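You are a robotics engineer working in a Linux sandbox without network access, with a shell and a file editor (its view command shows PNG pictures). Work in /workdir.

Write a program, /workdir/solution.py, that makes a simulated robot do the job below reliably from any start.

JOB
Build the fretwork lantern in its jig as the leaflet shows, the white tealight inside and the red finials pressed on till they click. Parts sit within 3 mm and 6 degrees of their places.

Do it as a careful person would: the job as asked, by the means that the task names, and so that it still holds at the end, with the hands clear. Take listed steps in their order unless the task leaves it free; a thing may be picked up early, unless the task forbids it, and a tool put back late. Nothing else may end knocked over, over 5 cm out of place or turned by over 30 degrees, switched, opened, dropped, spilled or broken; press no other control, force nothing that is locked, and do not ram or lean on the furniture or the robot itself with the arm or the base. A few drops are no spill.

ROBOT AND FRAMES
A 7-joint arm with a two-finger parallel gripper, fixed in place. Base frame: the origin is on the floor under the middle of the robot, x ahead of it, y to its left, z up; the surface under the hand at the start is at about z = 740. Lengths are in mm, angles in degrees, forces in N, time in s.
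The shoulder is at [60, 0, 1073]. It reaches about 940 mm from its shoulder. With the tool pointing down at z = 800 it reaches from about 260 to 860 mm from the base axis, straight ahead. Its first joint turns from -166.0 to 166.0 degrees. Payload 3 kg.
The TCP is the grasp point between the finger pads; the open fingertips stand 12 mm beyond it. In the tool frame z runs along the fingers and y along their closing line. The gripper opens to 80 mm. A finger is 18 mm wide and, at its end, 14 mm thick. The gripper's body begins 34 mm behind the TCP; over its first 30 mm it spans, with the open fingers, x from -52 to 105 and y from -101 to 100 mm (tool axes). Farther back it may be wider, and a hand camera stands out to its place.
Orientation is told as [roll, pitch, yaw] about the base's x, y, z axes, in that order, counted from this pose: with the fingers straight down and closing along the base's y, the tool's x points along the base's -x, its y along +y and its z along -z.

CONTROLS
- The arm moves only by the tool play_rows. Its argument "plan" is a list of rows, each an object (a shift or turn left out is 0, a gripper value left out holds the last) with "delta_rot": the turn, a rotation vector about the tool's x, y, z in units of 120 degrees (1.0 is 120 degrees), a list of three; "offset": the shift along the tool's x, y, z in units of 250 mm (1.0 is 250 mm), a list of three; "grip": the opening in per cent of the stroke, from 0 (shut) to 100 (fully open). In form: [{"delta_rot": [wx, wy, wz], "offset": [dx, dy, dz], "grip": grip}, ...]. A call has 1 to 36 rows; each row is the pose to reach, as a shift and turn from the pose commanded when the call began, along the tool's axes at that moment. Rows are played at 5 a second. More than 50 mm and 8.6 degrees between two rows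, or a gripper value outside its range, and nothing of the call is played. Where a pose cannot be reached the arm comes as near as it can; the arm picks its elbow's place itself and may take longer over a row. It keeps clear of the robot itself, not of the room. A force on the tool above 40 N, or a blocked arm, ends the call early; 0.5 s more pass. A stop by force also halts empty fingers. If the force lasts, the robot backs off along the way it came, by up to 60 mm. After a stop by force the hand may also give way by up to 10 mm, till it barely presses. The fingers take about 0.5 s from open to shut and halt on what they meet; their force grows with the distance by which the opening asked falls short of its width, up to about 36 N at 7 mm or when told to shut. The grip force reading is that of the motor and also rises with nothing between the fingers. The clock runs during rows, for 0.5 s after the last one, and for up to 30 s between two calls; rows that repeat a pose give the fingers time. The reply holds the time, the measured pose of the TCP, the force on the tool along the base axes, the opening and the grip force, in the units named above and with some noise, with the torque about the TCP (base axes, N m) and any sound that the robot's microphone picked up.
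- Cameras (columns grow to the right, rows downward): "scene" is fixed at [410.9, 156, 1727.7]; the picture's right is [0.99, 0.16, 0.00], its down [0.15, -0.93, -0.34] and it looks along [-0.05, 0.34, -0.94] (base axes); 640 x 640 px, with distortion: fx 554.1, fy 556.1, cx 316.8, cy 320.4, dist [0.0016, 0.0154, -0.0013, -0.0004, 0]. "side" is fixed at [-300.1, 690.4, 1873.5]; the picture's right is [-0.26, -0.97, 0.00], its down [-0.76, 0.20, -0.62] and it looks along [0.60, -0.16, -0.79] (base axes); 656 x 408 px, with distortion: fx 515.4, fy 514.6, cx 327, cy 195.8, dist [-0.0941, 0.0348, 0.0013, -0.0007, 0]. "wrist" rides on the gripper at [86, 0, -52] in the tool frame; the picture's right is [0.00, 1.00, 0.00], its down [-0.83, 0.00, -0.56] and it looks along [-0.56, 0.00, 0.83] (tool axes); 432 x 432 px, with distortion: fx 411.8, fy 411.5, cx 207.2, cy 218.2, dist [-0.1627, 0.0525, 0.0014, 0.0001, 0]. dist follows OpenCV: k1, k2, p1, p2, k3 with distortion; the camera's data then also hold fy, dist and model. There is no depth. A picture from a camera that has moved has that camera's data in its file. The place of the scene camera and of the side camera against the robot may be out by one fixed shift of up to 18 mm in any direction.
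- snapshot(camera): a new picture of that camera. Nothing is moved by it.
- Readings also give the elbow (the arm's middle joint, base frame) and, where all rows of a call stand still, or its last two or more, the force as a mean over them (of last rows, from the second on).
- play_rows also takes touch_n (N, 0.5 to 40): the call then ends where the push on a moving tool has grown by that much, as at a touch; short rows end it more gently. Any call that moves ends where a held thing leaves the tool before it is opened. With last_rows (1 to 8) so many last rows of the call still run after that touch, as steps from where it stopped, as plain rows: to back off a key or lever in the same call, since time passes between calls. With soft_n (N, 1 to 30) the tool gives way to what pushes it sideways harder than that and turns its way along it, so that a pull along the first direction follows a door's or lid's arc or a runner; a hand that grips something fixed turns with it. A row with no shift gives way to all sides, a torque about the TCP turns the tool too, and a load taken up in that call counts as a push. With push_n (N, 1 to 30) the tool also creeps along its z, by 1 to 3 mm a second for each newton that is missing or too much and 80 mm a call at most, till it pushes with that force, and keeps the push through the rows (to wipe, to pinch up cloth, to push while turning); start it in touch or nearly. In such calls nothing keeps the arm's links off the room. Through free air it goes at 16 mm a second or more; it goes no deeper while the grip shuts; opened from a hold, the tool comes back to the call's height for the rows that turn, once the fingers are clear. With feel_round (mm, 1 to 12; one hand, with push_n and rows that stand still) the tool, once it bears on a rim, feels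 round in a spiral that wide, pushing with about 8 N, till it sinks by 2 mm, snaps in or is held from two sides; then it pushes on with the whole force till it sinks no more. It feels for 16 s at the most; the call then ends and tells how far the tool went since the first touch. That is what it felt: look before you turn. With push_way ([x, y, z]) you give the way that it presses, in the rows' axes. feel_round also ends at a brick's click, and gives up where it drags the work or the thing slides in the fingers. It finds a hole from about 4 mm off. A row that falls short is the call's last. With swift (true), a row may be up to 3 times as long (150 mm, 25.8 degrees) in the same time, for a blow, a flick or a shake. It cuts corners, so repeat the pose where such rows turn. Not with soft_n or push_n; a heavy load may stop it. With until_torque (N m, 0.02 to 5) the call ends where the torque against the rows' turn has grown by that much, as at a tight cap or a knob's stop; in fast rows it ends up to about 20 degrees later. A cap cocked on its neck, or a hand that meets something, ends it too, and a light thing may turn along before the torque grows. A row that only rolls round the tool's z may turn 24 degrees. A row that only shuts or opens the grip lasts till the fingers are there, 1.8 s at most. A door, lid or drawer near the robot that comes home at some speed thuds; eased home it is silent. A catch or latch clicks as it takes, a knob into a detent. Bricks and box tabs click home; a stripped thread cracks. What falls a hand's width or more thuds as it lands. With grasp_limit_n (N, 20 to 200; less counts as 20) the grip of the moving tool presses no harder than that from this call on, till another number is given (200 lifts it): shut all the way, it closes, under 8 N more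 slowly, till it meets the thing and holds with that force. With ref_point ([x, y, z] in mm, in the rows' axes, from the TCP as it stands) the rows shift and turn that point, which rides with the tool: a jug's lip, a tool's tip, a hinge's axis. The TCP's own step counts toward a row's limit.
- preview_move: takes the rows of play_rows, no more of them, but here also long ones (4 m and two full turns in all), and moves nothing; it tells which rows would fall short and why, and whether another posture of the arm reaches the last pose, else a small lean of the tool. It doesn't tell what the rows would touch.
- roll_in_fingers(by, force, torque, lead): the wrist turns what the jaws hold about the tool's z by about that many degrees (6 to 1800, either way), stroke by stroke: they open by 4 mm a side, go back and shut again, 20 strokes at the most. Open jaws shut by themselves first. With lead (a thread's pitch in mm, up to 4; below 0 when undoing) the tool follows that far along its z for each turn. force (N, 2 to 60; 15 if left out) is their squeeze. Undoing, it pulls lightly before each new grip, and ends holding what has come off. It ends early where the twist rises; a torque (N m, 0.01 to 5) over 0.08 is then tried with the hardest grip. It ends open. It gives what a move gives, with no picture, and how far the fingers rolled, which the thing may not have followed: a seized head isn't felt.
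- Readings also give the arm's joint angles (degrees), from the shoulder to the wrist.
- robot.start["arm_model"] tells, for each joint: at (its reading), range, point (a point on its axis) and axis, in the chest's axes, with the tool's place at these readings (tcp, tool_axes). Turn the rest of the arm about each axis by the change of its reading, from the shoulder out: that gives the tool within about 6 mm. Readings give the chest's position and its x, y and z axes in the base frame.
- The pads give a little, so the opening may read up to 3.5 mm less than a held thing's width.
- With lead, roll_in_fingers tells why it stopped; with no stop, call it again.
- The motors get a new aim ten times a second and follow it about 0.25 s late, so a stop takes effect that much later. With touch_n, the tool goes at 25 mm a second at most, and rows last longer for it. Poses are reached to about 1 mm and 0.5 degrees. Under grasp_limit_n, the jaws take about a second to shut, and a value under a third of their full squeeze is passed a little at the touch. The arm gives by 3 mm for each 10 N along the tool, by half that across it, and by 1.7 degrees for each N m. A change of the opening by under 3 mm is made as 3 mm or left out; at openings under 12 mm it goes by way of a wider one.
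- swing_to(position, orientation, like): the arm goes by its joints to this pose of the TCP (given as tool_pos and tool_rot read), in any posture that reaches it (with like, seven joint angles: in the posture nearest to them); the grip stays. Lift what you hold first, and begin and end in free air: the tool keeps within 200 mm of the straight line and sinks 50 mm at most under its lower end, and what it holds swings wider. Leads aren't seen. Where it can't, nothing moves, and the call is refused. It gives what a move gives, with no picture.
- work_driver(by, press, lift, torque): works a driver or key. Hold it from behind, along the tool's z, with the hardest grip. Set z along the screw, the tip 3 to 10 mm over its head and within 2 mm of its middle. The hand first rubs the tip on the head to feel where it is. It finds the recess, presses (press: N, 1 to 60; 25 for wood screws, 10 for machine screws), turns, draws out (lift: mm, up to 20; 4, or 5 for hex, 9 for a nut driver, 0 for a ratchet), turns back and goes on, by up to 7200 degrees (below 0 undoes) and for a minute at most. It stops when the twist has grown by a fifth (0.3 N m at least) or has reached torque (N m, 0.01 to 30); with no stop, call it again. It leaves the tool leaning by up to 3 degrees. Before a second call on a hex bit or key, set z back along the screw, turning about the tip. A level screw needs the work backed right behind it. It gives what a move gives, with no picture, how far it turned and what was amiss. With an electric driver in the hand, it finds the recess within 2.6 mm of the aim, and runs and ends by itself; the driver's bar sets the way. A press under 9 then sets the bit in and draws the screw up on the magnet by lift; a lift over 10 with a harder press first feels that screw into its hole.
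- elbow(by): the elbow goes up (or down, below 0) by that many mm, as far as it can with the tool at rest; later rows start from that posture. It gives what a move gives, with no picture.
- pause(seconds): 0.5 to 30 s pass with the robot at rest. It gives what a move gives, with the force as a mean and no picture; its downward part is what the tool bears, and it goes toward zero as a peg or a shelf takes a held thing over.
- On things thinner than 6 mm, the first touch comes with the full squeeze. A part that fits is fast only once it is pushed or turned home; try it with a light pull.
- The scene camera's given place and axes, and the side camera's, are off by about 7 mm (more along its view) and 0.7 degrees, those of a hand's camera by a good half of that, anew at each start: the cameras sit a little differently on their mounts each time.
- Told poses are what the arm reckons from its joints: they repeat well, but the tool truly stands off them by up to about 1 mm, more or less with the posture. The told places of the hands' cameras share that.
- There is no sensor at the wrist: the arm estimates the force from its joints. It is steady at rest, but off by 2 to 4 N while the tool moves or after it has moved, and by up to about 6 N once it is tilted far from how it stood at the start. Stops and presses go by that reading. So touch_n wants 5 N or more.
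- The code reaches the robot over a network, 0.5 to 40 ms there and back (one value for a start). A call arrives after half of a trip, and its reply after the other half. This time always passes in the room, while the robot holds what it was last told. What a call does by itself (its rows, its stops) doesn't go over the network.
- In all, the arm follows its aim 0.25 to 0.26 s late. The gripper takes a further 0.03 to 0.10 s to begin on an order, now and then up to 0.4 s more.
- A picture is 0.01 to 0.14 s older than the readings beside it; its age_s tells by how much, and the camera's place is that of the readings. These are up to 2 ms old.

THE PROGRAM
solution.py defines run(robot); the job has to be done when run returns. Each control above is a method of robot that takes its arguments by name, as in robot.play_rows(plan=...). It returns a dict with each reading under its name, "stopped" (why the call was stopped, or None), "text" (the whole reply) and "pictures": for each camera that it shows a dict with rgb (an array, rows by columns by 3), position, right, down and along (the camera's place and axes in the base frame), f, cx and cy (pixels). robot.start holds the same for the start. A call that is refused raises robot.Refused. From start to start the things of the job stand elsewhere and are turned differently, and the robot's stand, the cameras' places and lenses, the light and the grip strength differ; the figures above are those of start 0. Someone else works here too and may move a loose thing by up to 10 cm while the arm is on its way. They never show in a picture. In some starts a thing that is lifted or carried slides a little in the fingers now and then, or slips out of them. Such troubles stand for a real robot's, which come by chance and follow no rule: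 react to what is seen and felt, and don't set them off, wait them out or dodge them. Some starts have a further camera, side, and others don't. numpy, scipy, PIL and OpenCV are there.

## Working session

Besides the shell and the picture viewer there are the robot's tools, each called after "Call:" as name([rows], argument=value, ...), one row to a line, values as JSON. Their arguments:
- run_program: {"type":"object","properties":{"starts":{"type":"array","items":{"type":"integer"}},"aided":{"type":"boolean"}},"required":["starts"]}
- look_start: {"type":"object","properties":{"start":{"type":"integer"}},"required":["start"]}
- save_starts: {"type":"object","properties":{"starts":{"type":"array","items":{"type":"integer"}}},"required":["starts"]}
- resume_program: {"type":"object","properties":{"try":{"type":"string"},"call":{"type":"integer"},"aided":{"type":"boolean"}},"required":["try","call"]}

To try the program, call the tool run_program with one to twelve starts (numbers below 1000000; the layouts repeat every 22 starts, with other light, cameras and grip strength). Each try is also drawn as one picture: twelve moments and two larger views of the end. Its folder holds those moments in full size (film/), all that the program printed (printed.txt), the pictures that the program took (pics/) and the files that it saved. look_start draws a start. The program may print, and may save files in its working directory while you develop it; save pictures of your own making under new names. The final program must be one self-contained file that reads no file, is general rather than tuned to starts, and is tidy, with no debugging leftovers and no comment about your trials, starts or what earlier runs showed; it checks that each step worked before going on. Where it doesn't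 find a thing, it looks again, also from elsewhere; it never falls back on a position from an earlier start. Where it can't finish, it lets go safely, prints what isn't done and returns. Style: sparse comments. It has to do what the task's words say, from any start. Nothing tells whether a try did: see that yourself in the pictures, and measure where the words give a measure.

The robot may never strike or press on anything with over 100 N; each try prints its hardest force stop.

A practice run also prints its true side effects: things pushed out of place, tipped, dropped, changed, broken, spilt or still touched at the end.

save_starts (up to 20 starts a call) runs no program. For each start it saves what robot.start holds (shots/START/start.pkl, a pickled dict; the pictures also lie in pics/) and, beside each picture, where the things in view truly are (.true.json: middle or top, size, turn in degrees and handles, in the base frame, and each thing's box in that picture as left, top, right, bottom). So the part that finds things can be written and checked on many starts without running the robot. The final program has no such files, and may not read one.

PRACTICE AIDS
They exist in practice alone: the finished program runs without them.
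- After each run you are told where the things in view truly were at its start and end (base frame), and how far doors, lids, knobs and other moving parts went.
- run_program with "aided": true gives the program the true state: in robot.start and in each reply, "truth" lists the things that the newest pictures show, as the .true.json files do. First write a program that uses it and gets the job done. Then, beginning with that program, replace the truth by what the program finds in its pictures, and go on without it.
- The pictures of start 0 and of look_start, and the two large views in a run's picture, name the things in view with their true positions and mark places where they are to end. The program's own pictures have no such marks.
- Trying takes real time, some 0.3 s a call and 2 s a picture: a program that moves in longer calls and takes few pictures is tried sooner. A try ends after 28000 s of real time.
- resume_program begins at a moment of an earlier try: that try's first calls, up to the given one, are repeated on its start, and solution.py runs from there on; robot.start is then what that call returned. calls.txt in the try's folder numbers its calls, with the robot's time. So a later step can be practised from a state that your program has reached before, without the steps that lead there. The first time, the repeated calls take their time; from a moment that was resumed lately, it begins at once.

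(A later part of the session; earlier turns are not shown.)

```bash
cd /workdir && cat src/60_bench.py src/70_hand.py
```

```text
# ---------------------------------------------------------------- the things on the table

class Part:
    """A part's pose, how far it may be from there, whether it lies any old way, and whether it is built in."""

    def __init__(self, shape, pose, slack, astray=False):
        self.shape, self.pose, self.slack, self.astray, self.built = shape, pose, slack, astray, False

    @property
    def middle(self):
        return self.pose(self.shape.middle)

    def same_as(self, other):
        return (self.shape is other.shape and np.linalg.norm(self.middle - other.middle) < 3
                and self.pose.R[:, 2] @ other.pose.R[:, 2] > np.cos(np.radians(4)))

    def boxes(self):
        return [box.placed(self.pose, self.slack) for box in self.shape.boxes]


def resting(shape, spot, spread=0):
    """Poses in which the shape may rest at a spot of the table."""
    if shape is FINIAL:
        return [spot @ Pose(R=Rz(yaw)) @ LYING for yaw in range(0, 360, 15)] + [spot]
    return [spot @ Pose(R=Rz(yaw)) for yaw in (range(-spread, spread + 1, 2) if shape is ROOF else [0])]


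def alike(shape, pose):
    """The poses, turned about the shape's own axis, that look like this one."""
    return [pose @ Pose(R=Rz(yaw)) for yaw in range(0, 360, {POST: 90, ROOF: 90, PANEL: 180}.get(shape, 5))]


def right_way_up(views, pose):
    """A panel's pose, or that pose end over end: whichever has the windows where the views are darker."""
    def lightness(pose):
        return sum(np.log(view.sample(view.project(pose(PANEL.dabs["dark"]))) + 4)[:, 1].sum() for view in views if view.hand)
    return min((pose, pose @ Pose(PANEL.top, turn(180 * Y))), key=lightness)


def support(views, shape, p, R):
    """For each pose, how well the views' evidence bears out the shape's colours."""
    total = STEADY.get(shape, 0) * (R[:, 2, 2] - 1)
    for colour, dabs in shape.dabs.items():
        points = p[:, None] + dabs @ R.transpose(0, 2, 1)
        for view in views:
            uv = view.project(points)
            total += np.where(view.sees(uv) & view.unblocked(points, uv), view.nearest(uv, view.evidence[colour]), -0.1).sum(1)
    return total


def hunches(views, shape, site, rng, count=8000):
    """Random poses that put a point of the shape on the ray of a pixel of its colour that nothing known accounts for."""
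    p, R = [np.zeros((0, 3))], [np.zeros((0, 3, 3))]
    for view in views:
        for colour, dabs in shape.dabs.items():
            pixels = np.argwhere(view.evidence[colour] > 0.8)[:, ::-1]
            pixels = pixels[np.linalg.norm(view.on_level(pixels, site.p[2]) - site.p, axis=1) < 520] if len(pixels) else pixels
            if len(pixels):
                tumble = 0.12 if shape in STEADY else 1
                R.append(Rotation.from_quat(rng.normal(size=(count, 4)) * (tumble, tumble, 1, 1)).as_matrix())
                points = view.on_level(rng.choice(pixels, count), site.p[2] + 200 * rng.random(count) ** 2)
                p.append(points - (R[-1] @ rng.choice(dabs, count)[..., None])[..., 0])
    return np.vstack(p), np.vstack(R)


def track_down(views, shape, site, guesses):
    """The pose, of any kind, in which the views show a part that the bench does not know; first the share of its edges that agree."""
    rng = np.random.default_rng(len(views))
    p, R = hunches(views, shape, site, rng)
    score = support(views, shape, p, R)
    for scale in np.geomspace(1, 0.05, 24):
        keep = np.argsort(-score)[:int(300 * scale)]
        p, R, score = p[keep], R[keep], score[keep]
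        for _ in range(12 if len(p) else 0):
            flip = 90 * np.eye(3)[rng.integers(3, size=len(p))] * rng.choice([0, 0, 0, 0, 0, 1, -1, 2], (len(p), 1))
            size = scale * rng.random((len(p), 1))
            new_R = R @ turn(flip) @ turn(20 * size * rng.normal(size=p.shape))
            new_p = p + (R - new_R) @ shape.middle + 14 * size * rng.normal(size=p.shape)
            new_score = support(views, shape, new_p, new_R)
            up = new_score > score
            p[up], R[up], score[up] = new_p[up], new_R[up], new_score[up]
    close = [view for view in views if view.hand]
    starts = [Pose(p[i], R[i] @ Rz(roll)) for i in np.argsort(-score)[:3] if score[i] > 0 for roll in ((0, 30, 60) if shape is POST else [0])]
    if starts and shape is FINIAL:
        starts = resting(FINIAL, Pose(starts[0](shape.middle) - 10 * Z))[::3]
    fits = [refine(close, shape, pose, Pose(pose(shape.middle)), (5, 5, 5, 6, 6, 6), (6, 4, 2.5, 1.5)) for pose in starts + guesses]
    note("tracked", None, -np.sort(-score)[:3], np.array([share for share, _ in fits]))
    return best(fits + [(0, None)])


def patches(view, mask, level):
    """Oblongs round the mask's patches, taken to lie at that level: middle and turn, and the two sides."""
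    for contour in cv2.findContours(mask.astype(np.uint8), cv2.RETR_EXTERNAL, cv2.CHAIN_APPROX_NONE)[0]:
        middle, sides, yaw = cv2.minAreaRect(view.on_level(contour[:, 0], level)[:, :2].astype(np.float32))
        yield Pose([*middle, level], Rz(yaw)), np.array(sides)


class Bench:
    """Where the jig, the parts and the things to keep clear of are."""

    def __init__(self, site, eye, leaflet):
        self.site, self.base, self.eye, self.leaflet = site, site, eye, leaflet
        self.parts, self.others = [], []

    @classmethod
    def seen_in(cls, view):
        """From a picture of the scene camera; None if it does not show the jig, the racks and the leaflet."""
        site, match = find_site(view, view.on_level(view.centre, TABLE)[0], 300, range(0, 360, 4))
        share, site = refine([view], SITE, site, site, (15, 15, 15, 0.7, 0.7, 3), (8, 5, 3, 2, 1.5))
        eye, site = site.inv() @ view.pose, Pose(site.p, Rz(site.yaw)).at_height(TABLE)
        view.pose = site @ eye
        middle = site @ Pose([200, 0, 0])
        agreed, leaflet = locate(view, LEAFLET, [middle.turned(middle, yaw) for yaw in range(-12, 13, 2)], middle, 200, ON_TABLE)
        note("bench", None, match, share, agreed)
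        return cls(site, eye, site.inv() @ leaflet) if match > 0.6 and min(share, agreed) > 0.4 else None

    @property
    def table(self):
        return self.site.p[2]

    def stock(self):
        self.parts = [Part(shape, self.site @ place, 1.0)
                      for shape, places in ((POST, POST_PLACES), (PANEL, PANEL_PLACES)) for place in places]

    def waiting(self, shape):
        return [part for part in self.parts if part.shape is shape and not part.built]

    def count(self, shape):
        return sum(part.shape is shape and part.built for part in self.parts)

    def fixtures(self):
        return [box.placed(self.site) for box in JIG + RACKS] + [box.placed(self.site @ self.leaflet, 4) for box in LEAFLET_STAND]

    def obstacles(self, without=None):
        return self.fixtures() + self.others + [box for part in self.parts if part is not without for box in part.boxes()]

    def weigh(self, view, shape):
        """Notes in the view, for each colour of the shape, where it is news (1), accounted for (0) or absent (-1)."""
        view.block(self.obstacles() + [table_top(self.table)])
        masks = colours(view)
        for colour in shape.dabs:
            boxes = self.others + [LEAFLET.boxes[0].placed(self.site @ self.leaflet, 4)] + [JIG[2].placed(self.site)] * (colour == "dark")
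            known = np.zeros_like(view.hidden)
            for part in self.parts:
                dabs = part.shape.dabs.get(colour, ())
                boxes += [Box(dabs.min(0) - 4, dabs.max(0) + 4, part.pose)] if len(dabs) else []
            for box in boxes:
                view.cover(box.corners(), known)
            seen = np.clip(2.5 * cv2.GaussianBlur(masks[colour].astype(np.float32), (0, 0), 1.5) - 0.3, 0, 1)
            view.evidence[colour] = seen * (known == 0) + seen - 1
        return view

    def missing(self):
        return [shape for shape, count in KIT.items() for _ in range(count - sum(part.shape is shape for part in self.parts))]

    def survey(self, view, tidy=True):
        """Finds the loose parts afresh in a picture from the scene camera; on a tidy bench, also the things that lie about."""
        view.pose = self.site @ self.eye
        known = [part for part in self.parts if part.shape in LOOSE and not (part.built or part.astray)]
        self.parts = [part for part in self.parts if part not in known]
        masks = self.search(view, known)
        if tidy:
            rest = cv2.morphologyEx(((masks["wood"] | masks["red"]) & (view.hidden == 0)).astype(np.uint8), cv2.MORPH_OPEN, np.ones((5, 5)))
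            self.others = [Box([*-sides / 2 - 2, -20], [*sides / 2 + 2, 5], spot) for spot, sides in patches(view, rest, self.table + 20)]
        view.hidden[:] = 0

    def search(self, view, known=()):
        """Adds the loose parts that the picture shows, and hides in it all that is accounted for."""
        view.cover((self.site @ self.leaflet)(LEAFLET.boxes[0].corners(6)))
        for box in [box.placed(self.site) for box in JIG + RACKS] + [box for part in self.parts for box in part.boxes()]:
            view.cover(box.corners(), grow=1)
        masks = colours(view)
        for shape, colour, height, least, most in ((TEALIGHT, "white", 17, 20, 50), (ROOF, "wood", 10, 105, 155), (FINIAL, "red", 10, 6, 34)):
            spots = [spot.at_height(self.table) for spot, sides in patches(view, masks[colour], self.table + height)
                     if least < sides.min() and sides.max() < most and spot.gap(self.site)[0] < 600]
            for spot in sorted(spots, key=lambda spot: spot.gap(self.site)[0]):
                share, pose = locate(view, shape, resting(shape, spot, 4), spot, 5, ON_TABLE)
                part = Part(shape, pose, 3.0)
                if share > 0.5 and shape in self.missing():
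                    same = [old for old in known if old.shape is shape and np.linalg.norm(old.middle - part.middle) < 6]
                    self.parts.append(same[0] if same else part)
                    view.cover(pose(np.vstack(shape.pieces)), grow=3)
        return masks


# ---------------------------------------------------------------- finding the way

class Mover:
    """Takes the hand from place to place, clear of what the bench knows."""

    def __init__(self, robot):
        self.arm, self.bench = Arm(robot), None
        self.held, self.hold = None, None
        scene = View(robot.start["pictures"]["scene"])
        self.bearing = heading(scene.on_level(scene.centre, TABLE)[0])

    def judge(self, poses, width, obstacles):
        """Postures for the poses, and what each costs: more in a tight spot, infinite where it can't be taken."""
        (p, R), table = as_arrays(poses), table_top(self.bench.table)
        tips = clearance(fingers(p, R, width), obstacles)
        body = clearance(carried(BODY, p, R), obstacles + [table])
        q, cost = np.zeros((len(p), 7)), np.full(len(p), np.inf)
        free = np.flatnonzero((tips > 0.8) & (body > 2.5))
        if len(free):
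            q[free], spare = self.arm.chain.inverse([poses[i] for i in free])
            wrist = clearance(links(self.arm.chain, q[free]), obstacles + [table])
            tight = sum(weight * np.clip(want - got, 0, None) for weight, want, got in (
                (0.4, 25, spare), (1.5, 5, tips[free]), (0.7, 14, body[free]), (0.3, 30, wrist)))
            cost[free] = np.where((spare > 4) & (wrist > 5), tight + 0.05 * np.abs(q[free, 2]), np.inf)
        return q, cost

    def way_is_clear(self, path, obstacles):
        p, R = self.arm.chain.forward(path)[:2]
        boxes = BODY + ([box.placed(self.hold) for box in self.held.shape.boxes] if self.held else [])
        return all(clearance(moving, obstacles).min() > 20
                   for moving in (carried(boxes, p, R), fingers(p, R, self.arm.width), links(self.arm.chain, path)))

    def route(self, goal, like):
        """The lowest clear way by the joints: the poses over both ends, and the postures from one to the other."""
        arm = self.arm
        obstacles = [table_top()] + (self.bench.obstacles(self.held) if self.bench else [])
        ends, postures = [arm.pose, goal], np.array([arm.q, like])
        for level in min(arm.pose.p[2], goal.p[2]) + np.arange(0, 330, 20):
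            raised = [pose.at_height(max(level, pose.p[2])) for pose in ends]
            q, spare = arm.chain.inverse(raised, postures)
            for i in np.flatnonzero(spare > -0.5):
                ends[i], postures[i] = raised[i], q[i]
            # Where the hand can rise no further, the shoulder lifts the whole arm.
            tops = postures.copy()
            tops[:, 1] -= [np.degrees(max(level - end.p[2], 0) / np.hypot(*end.p[:2])) for end in ends]
            if self.way_is_clear(np.linspace(*tops, 60), obstacles):
                return ends, [postures[0], *np.linspace(*tops, 2 + int(np.abs(tops[1] - tops[0])[:6].max() // 70)), postures[1]]

    def travel(self, goal, like=None, detour=True):
        """Straight up, across and straight down."""
        arm = self.arm
        like = arm.chain.inverse([goal])[0][0] if like is None else like
        route = self.route(goal, like)
        if not route:
            if not detour:
                raise Mishap("there is no clear way")
            self.travel(Pose(Rz(self.bearing) @ vec(480, 0, TABLE + 300), tool(self.bearing)), detour=False)
            return self.travel(goal, like, detour=False)
        (first, last), postures = route
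        clear = first.p[2] <= arm.pose.p[2] or arm.move(first)
        for before, q in zip(postures, postures[1:]):
            clear = clear and (np.allclose(q, before) or arm.swing(q))
        if not (clear and arm.move(last, goal)):
            raise Mishap(arm.stopped)

    def go_to_best(self, poses, costs, width):
        q, cost = self.judge(poses, width, self.bench.obstacles(self.held))
        cost = cost + costs + 0.01 * np.abs(q - self.arm.q).sum(1)
        if np.isfinite(cost.min()):
            self.travel(poses[cost.argmin()], q[cost.argmin()])
        return np.isfinite(cost.min())

    def view_of(self, point, distance, pitches=(34, 20, 0, -20), yaws=range(0, 360, 30)):
        """Looks at the point, if it can be done, at the first of the pitches that comes easily."""
        camera = (MOUNT @ Pose([0, 0, distance])).inv()
        poses = [Pose(point, tool(self.bench.site.yaw + yaw, pitch) @ MOUNT.R) @ camera for pitch in pitches for yaw in yaws]
        if self.go_to_best(poses, 3.0 * np.repeat(range(len(pitches)), len(yaws)), self.arm.width):
            return self.arm.look()

    def stand_aside(self, side=1):
        bearing = self.bearing + 52 * side
        if not self.bench:
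            self.arm.move(self.arm.pose.at_height(max(self.arm.pose.p[2], TABLE + 320)))
        self.travel(Pose(Rz(bearing) @ vec(530, 0, TABLE + 320), tool(bearing)))

    def calibrate(self):
        """Finds the jig, the camera's mount and the joints' zero errors from views of the jig and the fingers."""
        arm, bench, views = self.arm, self.bench, []
        for yaw, pitch, distance, opening in ((0, 20, 340, 60), (0, -10, 240, 50), (-90, 0, 240, 10), (-60, 40, 220, 40),
                                              (30, 35, 220, 20), (90, 0, 240, 30), (120, 40, 220, 60), (180, 10, 250, 14),
                                              (170, 45, 220, 45)):
            arm.grip(opening)
            view = self.view_of(bench.site([0, 0, 15]), distance, [pitch], [yaw - 20, yaw, yaw + 20])
            if view:
                view.hidden[:] = 0
                share, view.site = locate(view, BASE_IN_JIG, [bench.site], bench.site, 14 if views else 45, (30, 30, 8, 0.5, 0.5, 3))
                if share > 0.4:
                    views.append(view)
                    bench.site = Pose(view.site.p, Rz(view.site.yaw)).at_height(TABLE)
        if len(views) < 5:
            raise Trouble("the hand's camera does not find the jig")
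        arm.mount, arm.joint_error, bench.site, bench.base = adjust(views, bench.site)
        arm.read(arm.reply)
        arm.aim = arm.pose


def pad_edges(width):
    """The edges of the dark pads in the tool's frame."""
    return sum(line([9, s * (width / 2 + 9.45), -2], [9, s * (width / 2 + 9.4), 8.5], s * Y, LIGHTER, 1.0)
               + line([9, s * (width / 2 + 3), 9.5], [9, s * (width / 2 + 7.5), 9.5], Z, LIGHTER, 1.0) for s in (1, -1))


def adjust(views, site):
    """The mount, joint errors, jig and base that explain all views best."""
    spread = np.r_[[5] * 3, [0.5] * 3, [0.15] * 6, 20, 20, 3, 3, 1, 1, 1]

    def model(x):
        jig = site.nudged([*x[12:15], 0, 0, x[15]])
        return MOUNT.nudged(x[:6]), np.r_[0, x[6:12]], jig, jig.nudged([*x[16:18], 0, 0, 0, x[18]])

    def frames(x):
        mount, error, jig, base = model(x)
        hands = [Arm.corrected(view.told, view.joints, error) for view in views]
        return [(hand @ mount, (jig, base, hand)) for hand in hands]

    def misses(x):
        return np.concatenate([((view.project(places[k](at), camera) - found) * n).sum(1)
                               for view, (camera, places), marks in zip(views, frames(x), traced) for k, at, found, n in marks])

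    x = np.zeros(len(spread))
    for stage, reach in enumerate((2.5, 6, 3, 1.5)):
        traced = []
        for view, (camera, places) in zip(views, frames(x)):
            if stage:
                view.pose = camera
            traced.append([])
            for k, edges in enumerate((SCREWS, BASE_MARKS, pad_edges(view.width))[:3 if stage else 2]):
                found, n, ok, _ = trace(view, edges.placed(places[k] if stage else view.site), reach if k == 2 else min(reach, 2.5))
                traced[-1].append((k, edges.at[ok], found[ok], n[ok]))
        x = least_squares(lambda x: np.r_[soften(misses(x), 4 if stage == 0 else reach / 4), 1.5 * x / spread], x, method="lm").x
    return model(x)
```

```bash
cd /workdir && cat src/75_grasp.py src/80_take.py
```

```text
# ---------------------------------------------------------------- grasps

class Grasp:
    """A pose of the tool, the opening to come with, the width to expect, and a cost.

    With the tool aside of the part, one finger sweeps the part in. It is let go by the drop above its place.
    """

    def __init__(self, centred, width, play, cost, aside=0, drop=0):
        self.centred, self.pose, self.drop = centred, centred + aside * centred.R[:, 1], drop
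        self.width, self.opening, self.cost = width, width + 2 * (play + abs(aside)), cost
        self.up = unit(Z - centred.R[2, 1] * centred.R[:, 1])


def over(point, yaw, pitch, floor, roll=0, reach=0):
    """The tool straight over the point, its fingers, which reach so far to each side, just touching the floor's height."""
    R = tool(yaw, pitch, roll)
    return Pose([point[0], point[1], floor + np.abs(R[2]) @ (9, reach, 12)], R)


def grasps(part):
    pose, middle = part.pose, part.middle
    if part.shape is TEALIGHT:
        return [Grasp(over(middle, yaw, pitch, pose.p[2] + 6.5), 38, 6, 0.3 * abs(pitch), drop=2)
                for yaw in range(0, 360, 10) for pitch in (0, 15, 28, 38, 47, -15, -26)]
    if part.shape is POST and pose.R[2, 2] < 0.9:
        return [Grasp(over(pose([0, 0, 85]), heading(pose.R[:, 2]), pitch, middle[2] - 8.5), 20, 5, 45 - pitch) for pitch in (45, 40)]
    if part.shape is POST:
        return [Grasp(over(pose.p, pose.yaw + yaw, 0, pose.p[2] + POST_HEIGHT - 18), 20, 5, 0) for yaw in (0, 90, 180, 270)]
    if part.shape is PANEL and pose.R[2, 2] < 0.9:
        return [Grasp(over(pose([0, 0, 90]), heading(pose.R[:, 2]), 45, middle[2] + 20), 4, 7, 0)]
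    if part.shape is PANEL:
        return [Grasp(over(pose([x, 0, 0]), pose.yaw + yaw, pitch, pose.p[2] + 78), 4, 7, 0.2 * abs(x) + 0.5 * abs(pitch), drop=0.4 * abs(pitch))
                for yaw in (0, 180) for x in (0, 12, -12, 24, -24) for pitch in (0, 8, -8, 16, 24, 32)]
    if part.shape is ROOF:
        return [Grasp(over(middle, pose.yaw + yaw, pitch, pose.p[2] + ROOF_THICK + 2.5), 46.5, 5,
                      0.5 * abs(pitch) + 0.2 * abs(wrap(yaw - 45, 90))) for yaw in range(0, 360, 15) for pitch in (0, 15, -15, 28)]
    if pose.R[2, 2] > 0.9:
        return [Grasp(over(pose.p, yaw, pitch, pose.p[2] + 1.3), 19.5, 4, 0.1 * abs(pitch + 25), drop=2)
                for yaw in range(0, 360, 20) for pitch in (-25, 0, 20)]
    return [Grasp(over(pose([0, 0, 11]), heading(pose.R[:, 2]), pitch, middle[2] - 8.5), 19.5, 5, 0.2 * abs(pitch - 40), drop=6)
            for pitch in (40, 45, 32, 25)]


def loose_grasps(part):
    """Any way to take a finial that is good enough to lay it down elsewhere."""
    axis, floor = heading(part.pose.R[:, 2]), part.middle[2] - 8.5
    if part.pose.R[2, 2] > 0.9:
        return grasps(part)
    found = []
    for yaw in range(0, 360, 10):
        skew = abs(wrap(yaw, 180))
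        width, centre = np.interp(skew, (0, 30, 45, 90), (19.5, 24, 25.5, 25)), np.interp(skew, (0, 90), (9, 12.5))
        cost = np.interp(skew, (0, 15, 45, 75, 90), (0, 4, 25, 16, 8))
        for pitch in (0, 12, 24, 34, 44, -12, -22):
            for roll, rise, aside in ((0, 0, 0), (0, 3.5, 0), (7, 0, 0), (-7, 0, 0), (0, 1, 12), (0, 1, -12)):
                pose = over(part.pose([0, 0, centre]), axis + yaw, pitch, floor + rise, roll, width / 2 + 17)
                found.append(Grasp(pose, width, 3, cost + 0.15 * abs(pitch) + abs(roll) + rise + 0.7 * abs(aside), aside))
    return found


def any_grasps(part, table):
    """Ways to take a part however it lies."""
    round_about = [Rz(yaw) @ X for yaw in range(0, 180, 15)]
    points, ways_across, width, most_lean = {
        TEALIGHT: ([8.5 * Z], round_about, 38, 180),
        POST: (np.outer((94, 85, 60, 35, 10), Z), (X, Y), 20, 180),
        PANEL: (mirrored((8, 90), (30, 90), (32, 70), (32, 50), (32, 30), (30, 10), (8, 10)), [Y], 4, 180),
        ROOF: ([25 * Z], round_about, 46.5, 12),
        FINIAL: ([10 * Z], round_about, 19.5, 180)}[part.shape]
    found = []
    for across in np.vstack([ways_across, np.negative(ways_across)]) @ part.pose.R.T:
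        roll, down = np.degrees(np.arcsin(min(abs(across[2]), 1))), unit(across[2] * across - Z + 1e-9)
        for pitch in np.arange(-45, 46, 11.25) if roll < 60 else ():
            R = np.c_[np.cross(across, down), across, down] @ turn(pitch * Y)
            if -R[:, 2] @ part.pose.R[:, 2] >= np.cos(np.radians(most_lean)) - 1e-6:
                found += [Grasp(Pose(point - rise * down, R), width, play, 0.1 * (abs(pitch) + roll + i) + 0.6 * rise + 6 - play)
                          for i, point in enumerate(part.pose(points)) for rise in (0, 3.5, 7) for play in (6, 3)]
    if not found:
        return []
    p, R = as_arrays([grasp.pose for grasp in found])
    free = np.minimum(clearance(carried(BODY, p, R), part.boxes()) - 2, clearance(fingers(p, R, [g.opening for g in found]), [table_top(table)]))
    return [grasp for grasp, gap in zip(found, free) if gap > 0.8]


def telltales(shape, eye):
    """The edges by which a tealight or a finial shows how it sits in the fingers."""
    if shape is TEALIGHT:
        return circle([0, 0, 17], 19.1, DARKER, 96) + circle([0, 0, 17], 18.5, LIGHTER, 48)
    outline, rim = silhouette(shape.pieces, eye, shape.change, 1.0), circle([0, 0, 0], 9.5, ANY, 48)
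    return outline + rim[rim.facing(eye) > 0.2] + circle([0, 0, 0], 4, (1, 0, 0)) if eye[2] < 0 else outline


def slip(view, shape, hold):
    """How far a held part has slid along the fingers, and whether it has tipped between them."""
    slides = np.arange(-15, 50) / 3
    shifts = (slides[:, None, None] * Z + np.outer((-0.4, 0, 0.4), Y)).reshape(-1, 3) @ view.hand.R.T
    scores = []
    for tilt in (0, -20, -14, 14, 20) if shape is FINIAL else (0,):
        pose = view.hand @ Pose(R=turn(tilt * Y)) @ hold
        edges = telltales(shape, pose.inv()(view.pose.p)).placed(pose)
        scores.append(len(edges) * response(view, edges, shifts, 1.2).reshape(-1, 3).max(1))
    upright = scores[0]
    slid = upright.max() > 1.2 * upright[np.abs(slides) < 1.2].max()
    note("slip", None, slides[upright.argmax()], upright.max(), upright[np.abs(slides) < 1.2].max(), np.max(scores, 1))
    return slides[upright.argmax()] * slid, np.max(scores) > 1.25 * upright.max()


# ---------------------------------------------------------------- taking and placing

HOVER, EMPTY = 35.0, 1.0


class Handler(Mover):
    """Takes parts up, puts them into their places, and makes sure of each."""

    def __init__(self, robot):
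        super().__init__(robot)
        self.busy, self.grasp, self.gripped, self.source = None, None, None, None
        self.failed = []

    def spot(self, part, view):
        """Takes the part's pose afresh from a close view."""
        shape, spot = part.shape, Pose(part.middle).at_height(self.bench.table)
        kinds, reach, spread, least = [[part.pose]], 12, ON_TABLE, 0.55
        if part.astray:
            view.block(self.bench.obstacles(part))
            reach, spread, least = 2, (1, 1, 1, 0.5, 0.5, 0.5), 0.25
        elif shape is FINIAL:
            kinds = [resting(FINIAL, spot), [spot @ Pose(R=Rz(yaw)) @ ON_SHOULDER for yaw in range(0, 360, 15)]]
        elif shape is TEALIGHT:
            spread = (*ON_TABLE[:5], 0.01)
        elif shape is ROOF or part.pose.R[2, 2] < 0.9:
            kinds = [[part.pose.turned(spot, yaw) for yaw in (-3, 0, 3)]]
        else:
            reach, spread, least = 3, (*ON_TABLE[:5], 3), 0.3
        share, pose = best(locate(view, shape, guesses, Pose(part.middle), reach, spread) for guesses in kinds)
        note("spot", part, share, pose)
        if share < least:
            raise Mishap(f"the {shape.name} is not where it was")
        part.pose, part.slack = pose, 0.5

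    def rank(self, options, obstacles, count=10):
        """The easiest few of the grasps that can be made, each with its cost and posture."""
        options, ranked = sorted(options, key=lambda grasp: grasp.cost), []
        for i in range(0, len(options), 200):
            batch = options[i:i + 200]
            if len(ranked) == count and ranked[-1][0] < batch[0].cost + 5:
                break
            q, cost = self.judge([grasp.pose for grasp in batch], [grasp.opening for grasp in batch], obstacles)
            cost += [grasp.cost for grasp in batch] + 0.01 * np.abs(q - self.arm.q).sum(1)
            for pose in self.failed:
                cost += [15 * np.less(grasp.pose.gap(pose), (6, 8)).all() for grasp in batch]
            ranked = sorted(ranked + [item for item in zip(cost, batch, q) if np.isfinite(item[0])], key=lambda item: item[0])[:count]
        return ranked

    def choose(self, part, options, goals):
        """The easiest grasp that also serves for one of the goals. Gives it with its posture, the goal, and that posture."""
        obstacles, moves = self.bench.obstacles(part), [goal @ part.pose.inv() for goal in goals]
        options = [grasp for grasp in options if any(move.R[2] @ grasp.pose.R[:, 2] < -0.35 for move in moves)]
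        for count in (10, 150):
            pairs = [(*item, move) for item in self.rank(options, obstacles, count) for move in moves]
            if not pairs:
                return None
            cost, grasp, q, move = zip(*pairs)
            q_goal, total = self.judge([by @ way.centred + way.drop * Z for way, by in zip(grasp, move)], [way.width + 10 for way in grasp], obstacles)
            total += cost + 0.015 * np.abs(q_goal - q).sum(1)
            i = total.argmin()
            if np.isfinite(total[i]):
                return grasp[i], q[i], move[i] @ part.pose, q_goal[i]

    def pick(self, part, ways, goals):
        """Takes the part up. Gives the goal that suits the grasp and its posture, or None if there is no way."""
        arm, looked = self.arm, False
        for _ in range(5):
            plan = self.choose(part, ways(part), goals)
            if not plan:
                return None
            grasp, q, goal, q_goal = plan
            above, self.busy = grasp.pose + grasp.up * (140 if part.shape is ROOF else 65), part
            if looked and np.all(np.less(arm.pose.gap(above), (20, 20))):
                break
            self.travel(above, q)
            arm.grip(max(grasp.opening, 44) if part.shape is FINIAL else grasp.opening)
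            self.spot(part, arm.look())
            looked = True
        else:
            raise Mishap(f"the {part.shape.name} does not stay put")
        arm.move(above, grip=grasp.opening, rest=1)
        self.failed.append(grasp.pose)
        if not arm.move(grasp.pose, step=5, touch_n=7):
            raise Mishap(f"the fingers met something beside the {part.shape.name}")
        arm.settle(grasp.pose)
        self.hold = grasp.centred.inv() @ part.pose + grasp.pose.inv()(arm.pose.p) * vec(-1, 0, -1)
        width = arm.grip(0, 20 if part.shape is TEALIGHT else 200)
        note("grip", part, width, grasp)
        if not -(7 if part.shape is FINIAL else 3.5) < width - grasp.width < 3:
            raise Mishap(f"the {part.shape.name} is not between the fingers")
        self.failed.pop()
        self.held, self.grasp, self.gripped, self.source = part, grasp, width, arm.q
        note("look", part)
        arm.move(grasp.pose + 40 * Z, step=15)
        note("look", part)
        self.feel_hold()
        return goal, q_goal

    def feel_hold(self):
        if self.arm.width < 0.5 * self.gripped:
            raise Mishap(f"the {self.held.shape.name} slipped in the fingers")

    def check_hold(self):
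        """Makes sure that the part is still held, and allows for a slide where a picture can show it."""
        shape = self.held.shape
        self.feel_hold()
        if shape in (TEALIGHT, FINIAL):
            view = self.arm.look()
            view.hidden[:] = 0
            slide, tipped = slip(view, shape, self.hold)
            if tipped:
                raise Mishap(f"the {shape.name} sits askew in the fingers")
            self.hold += slide * Z
            note("hold", self.held, slide, self.hold)

    def lower(self, goal, depth, tip):
        """Feels the held part down into the tool's goal, which it enters by the depth. Gives how far short it stops."""
        arm, entry = self.arm, goal + (depth + 3) * Z
        if arm.move(entry, step=5, touch_n=7):
            arm.settle(entry, tip)
            steps = ((max(depth - 7, 4), 2), (4, 5), (-1.5, 2))
            all(arm.move(goal + height * Z, step=step, touch_n=7) for height, step in (steps if depth > 13 else steps[2:]))
        note("lowered", self.held, arm.pose.p - goal.p)
        return arm.pose.p[2] - goal.p[2]

    def insert(self, goal, depth, foot):
        """Puts the held part into its place, trying round it if need be. Gives how far short of it the tool stops."""
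        arm, depth, early = self.arm, depth - self.grasp.drop, 0
        fingers_way, ahead = arm.pose.R[:, 2], unit(np.cross(arm.pose.R[:, 1], Z))
        for yaw, aside in ((0, 0), (0, 0), (0, 1.8), (180, 1.8), (90, 1.8), (270, 1.8)):
            self.check_hold()
            aim = goal @ self.hold.inv() + self.grasp.drop * Z + aside * Rz(yaw) @ ahead
            aim += early * (fingers_way / fingers_way[2] - Z)
            arm.move(aim.at_height(arm.aim.p[2]))
            short = self.lower(aim, depth, self.hold([0, 0, foot]))
            self.feel_hold()
            if short < min(depth - 3.3, 16):
                return short
            if self.held.shape not in (TEALIGHT, FINIAL):
                # A touch above where the place begins tells how far the part has slid.
                early = max(early, short - depth)
            arm.move(aim + (max(depth, short) + 15) * Z, step=15)
        raise Mishap(f"the {self.held.shape.name} does not go in")

    def release(self, play=5):
        arm, self.held = self.arm, None
        arm.grip(min(arm.width + 2 * play, 80))
        arm.move(arm.pose + 65 * Z, step=20)

    def set_down(self, place, like, height):
        """Takes the held part over the place, feels it down from that height, and lets go."""
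        part, aim = self.held, place @ self.hold.inv()
        self.travel(aim + height * Z, like)
        self.arm.settle(aim + height * Z)
        self.arm.move(aim + 0.3 * Z, step=4, touch_n=7)
        if self.arm.width < EMPTY:
            raise Mishap(f"the {part.shape.name} slipped out of the fingers")
        self.release(3)
        part.pose, part.slack = place, 1.0 if part.shape in (POST, PANEL) else 3.0

    def let_go(self):
        """Frees the hand; what it still holds goes back where it came from."""
        note("let go", self.held)
        if self.held and self.arm.width > EMPTY:
            self.set_down(self.held.pose, self.source, 40)
        else:
            self.release()

    def press(self, part, forces):
        """Presses the part home with the shut fingertips. Gives how far it then stands proud."""
        arm, seated = self.arm, part.pose(part.shape.top) + 12 * Z
        arm.grip(0)
        if not self.go_to_best([Pose(seated + 18 * Z, tool(self.bench.site.yaw + yaw)) for yaw in range(0, 360, 45)], 0, 0):
            raise Trouble(f"the {part.shape.name} cannot be pressed")
        above = arm.aim
        for force in forces:
            arm.move(above + -36 * Z, step=1, touch_n=force)
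            proud, clicked = arm.pose.p[2] - seated[2], arm.reply.get("heard")
            note("press", part, clicked, arm.pose.p - seated)
            arm.move(above)
            if proud < (2.5 if clicked or part.shape is not FINIAL else 1):
                break
        arm.move(above + 47 * Z)
        return proud

    def in_place(self, part):
        """Whether the hand's camera sees the part where it belongs."""
        shape = PEG if part.shape is POST else part.shape
        share, pose = locate(self.arm.look(), shape, [part.pose], Pose(part.pose(shape.middle)), 1, (1, 1, 3, 0.01, 0.01, 0.01))
        note("check", part, share, pose, pose.p - part.pose.p)
        return share > 0.35 and np.linalg.norm((pose.p - part.pose.p)[:2]) < 3

    def put_in(self, part, ways, goals, depth):
        """Takes the part to one of the goals, which it enters by the depth. Gives how far short it stopped; None if there is no way."""
        plan = self.pick(part, ways, goals)
        if not plan:
            return None
        goal, q = plan
        self.travel(goal @ self.hold.inv() + (depth + HOVER) * Z, q)
        note("look", part)
        short = self.insert(goal, depth, -depth if part.shape is POST else 0)
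        note("look", part)
        self.release()
        part.pose = goal
        return short

    def build_in(self, part, goals, depth):
        """Puts the part in, presses it home and checks it. False if there is no way to take it."""
        short = self.put_in(part, grasps, goals, depth)
        if short is None:
            return False
        if part.shape is FINIAL or short > 2.5:
            short = self.press(part, (19, 26, 33) if part.shape is FINIAL else (8, 14))
        part.built, part.astray = abs(short) <= 2.5, abs(short) > 2.5
        if part.astray or not self.in_place(part):
            raise Mishap(f"the {part.shape.name} does not sit in its place")
        self.busy = None
        return True
```

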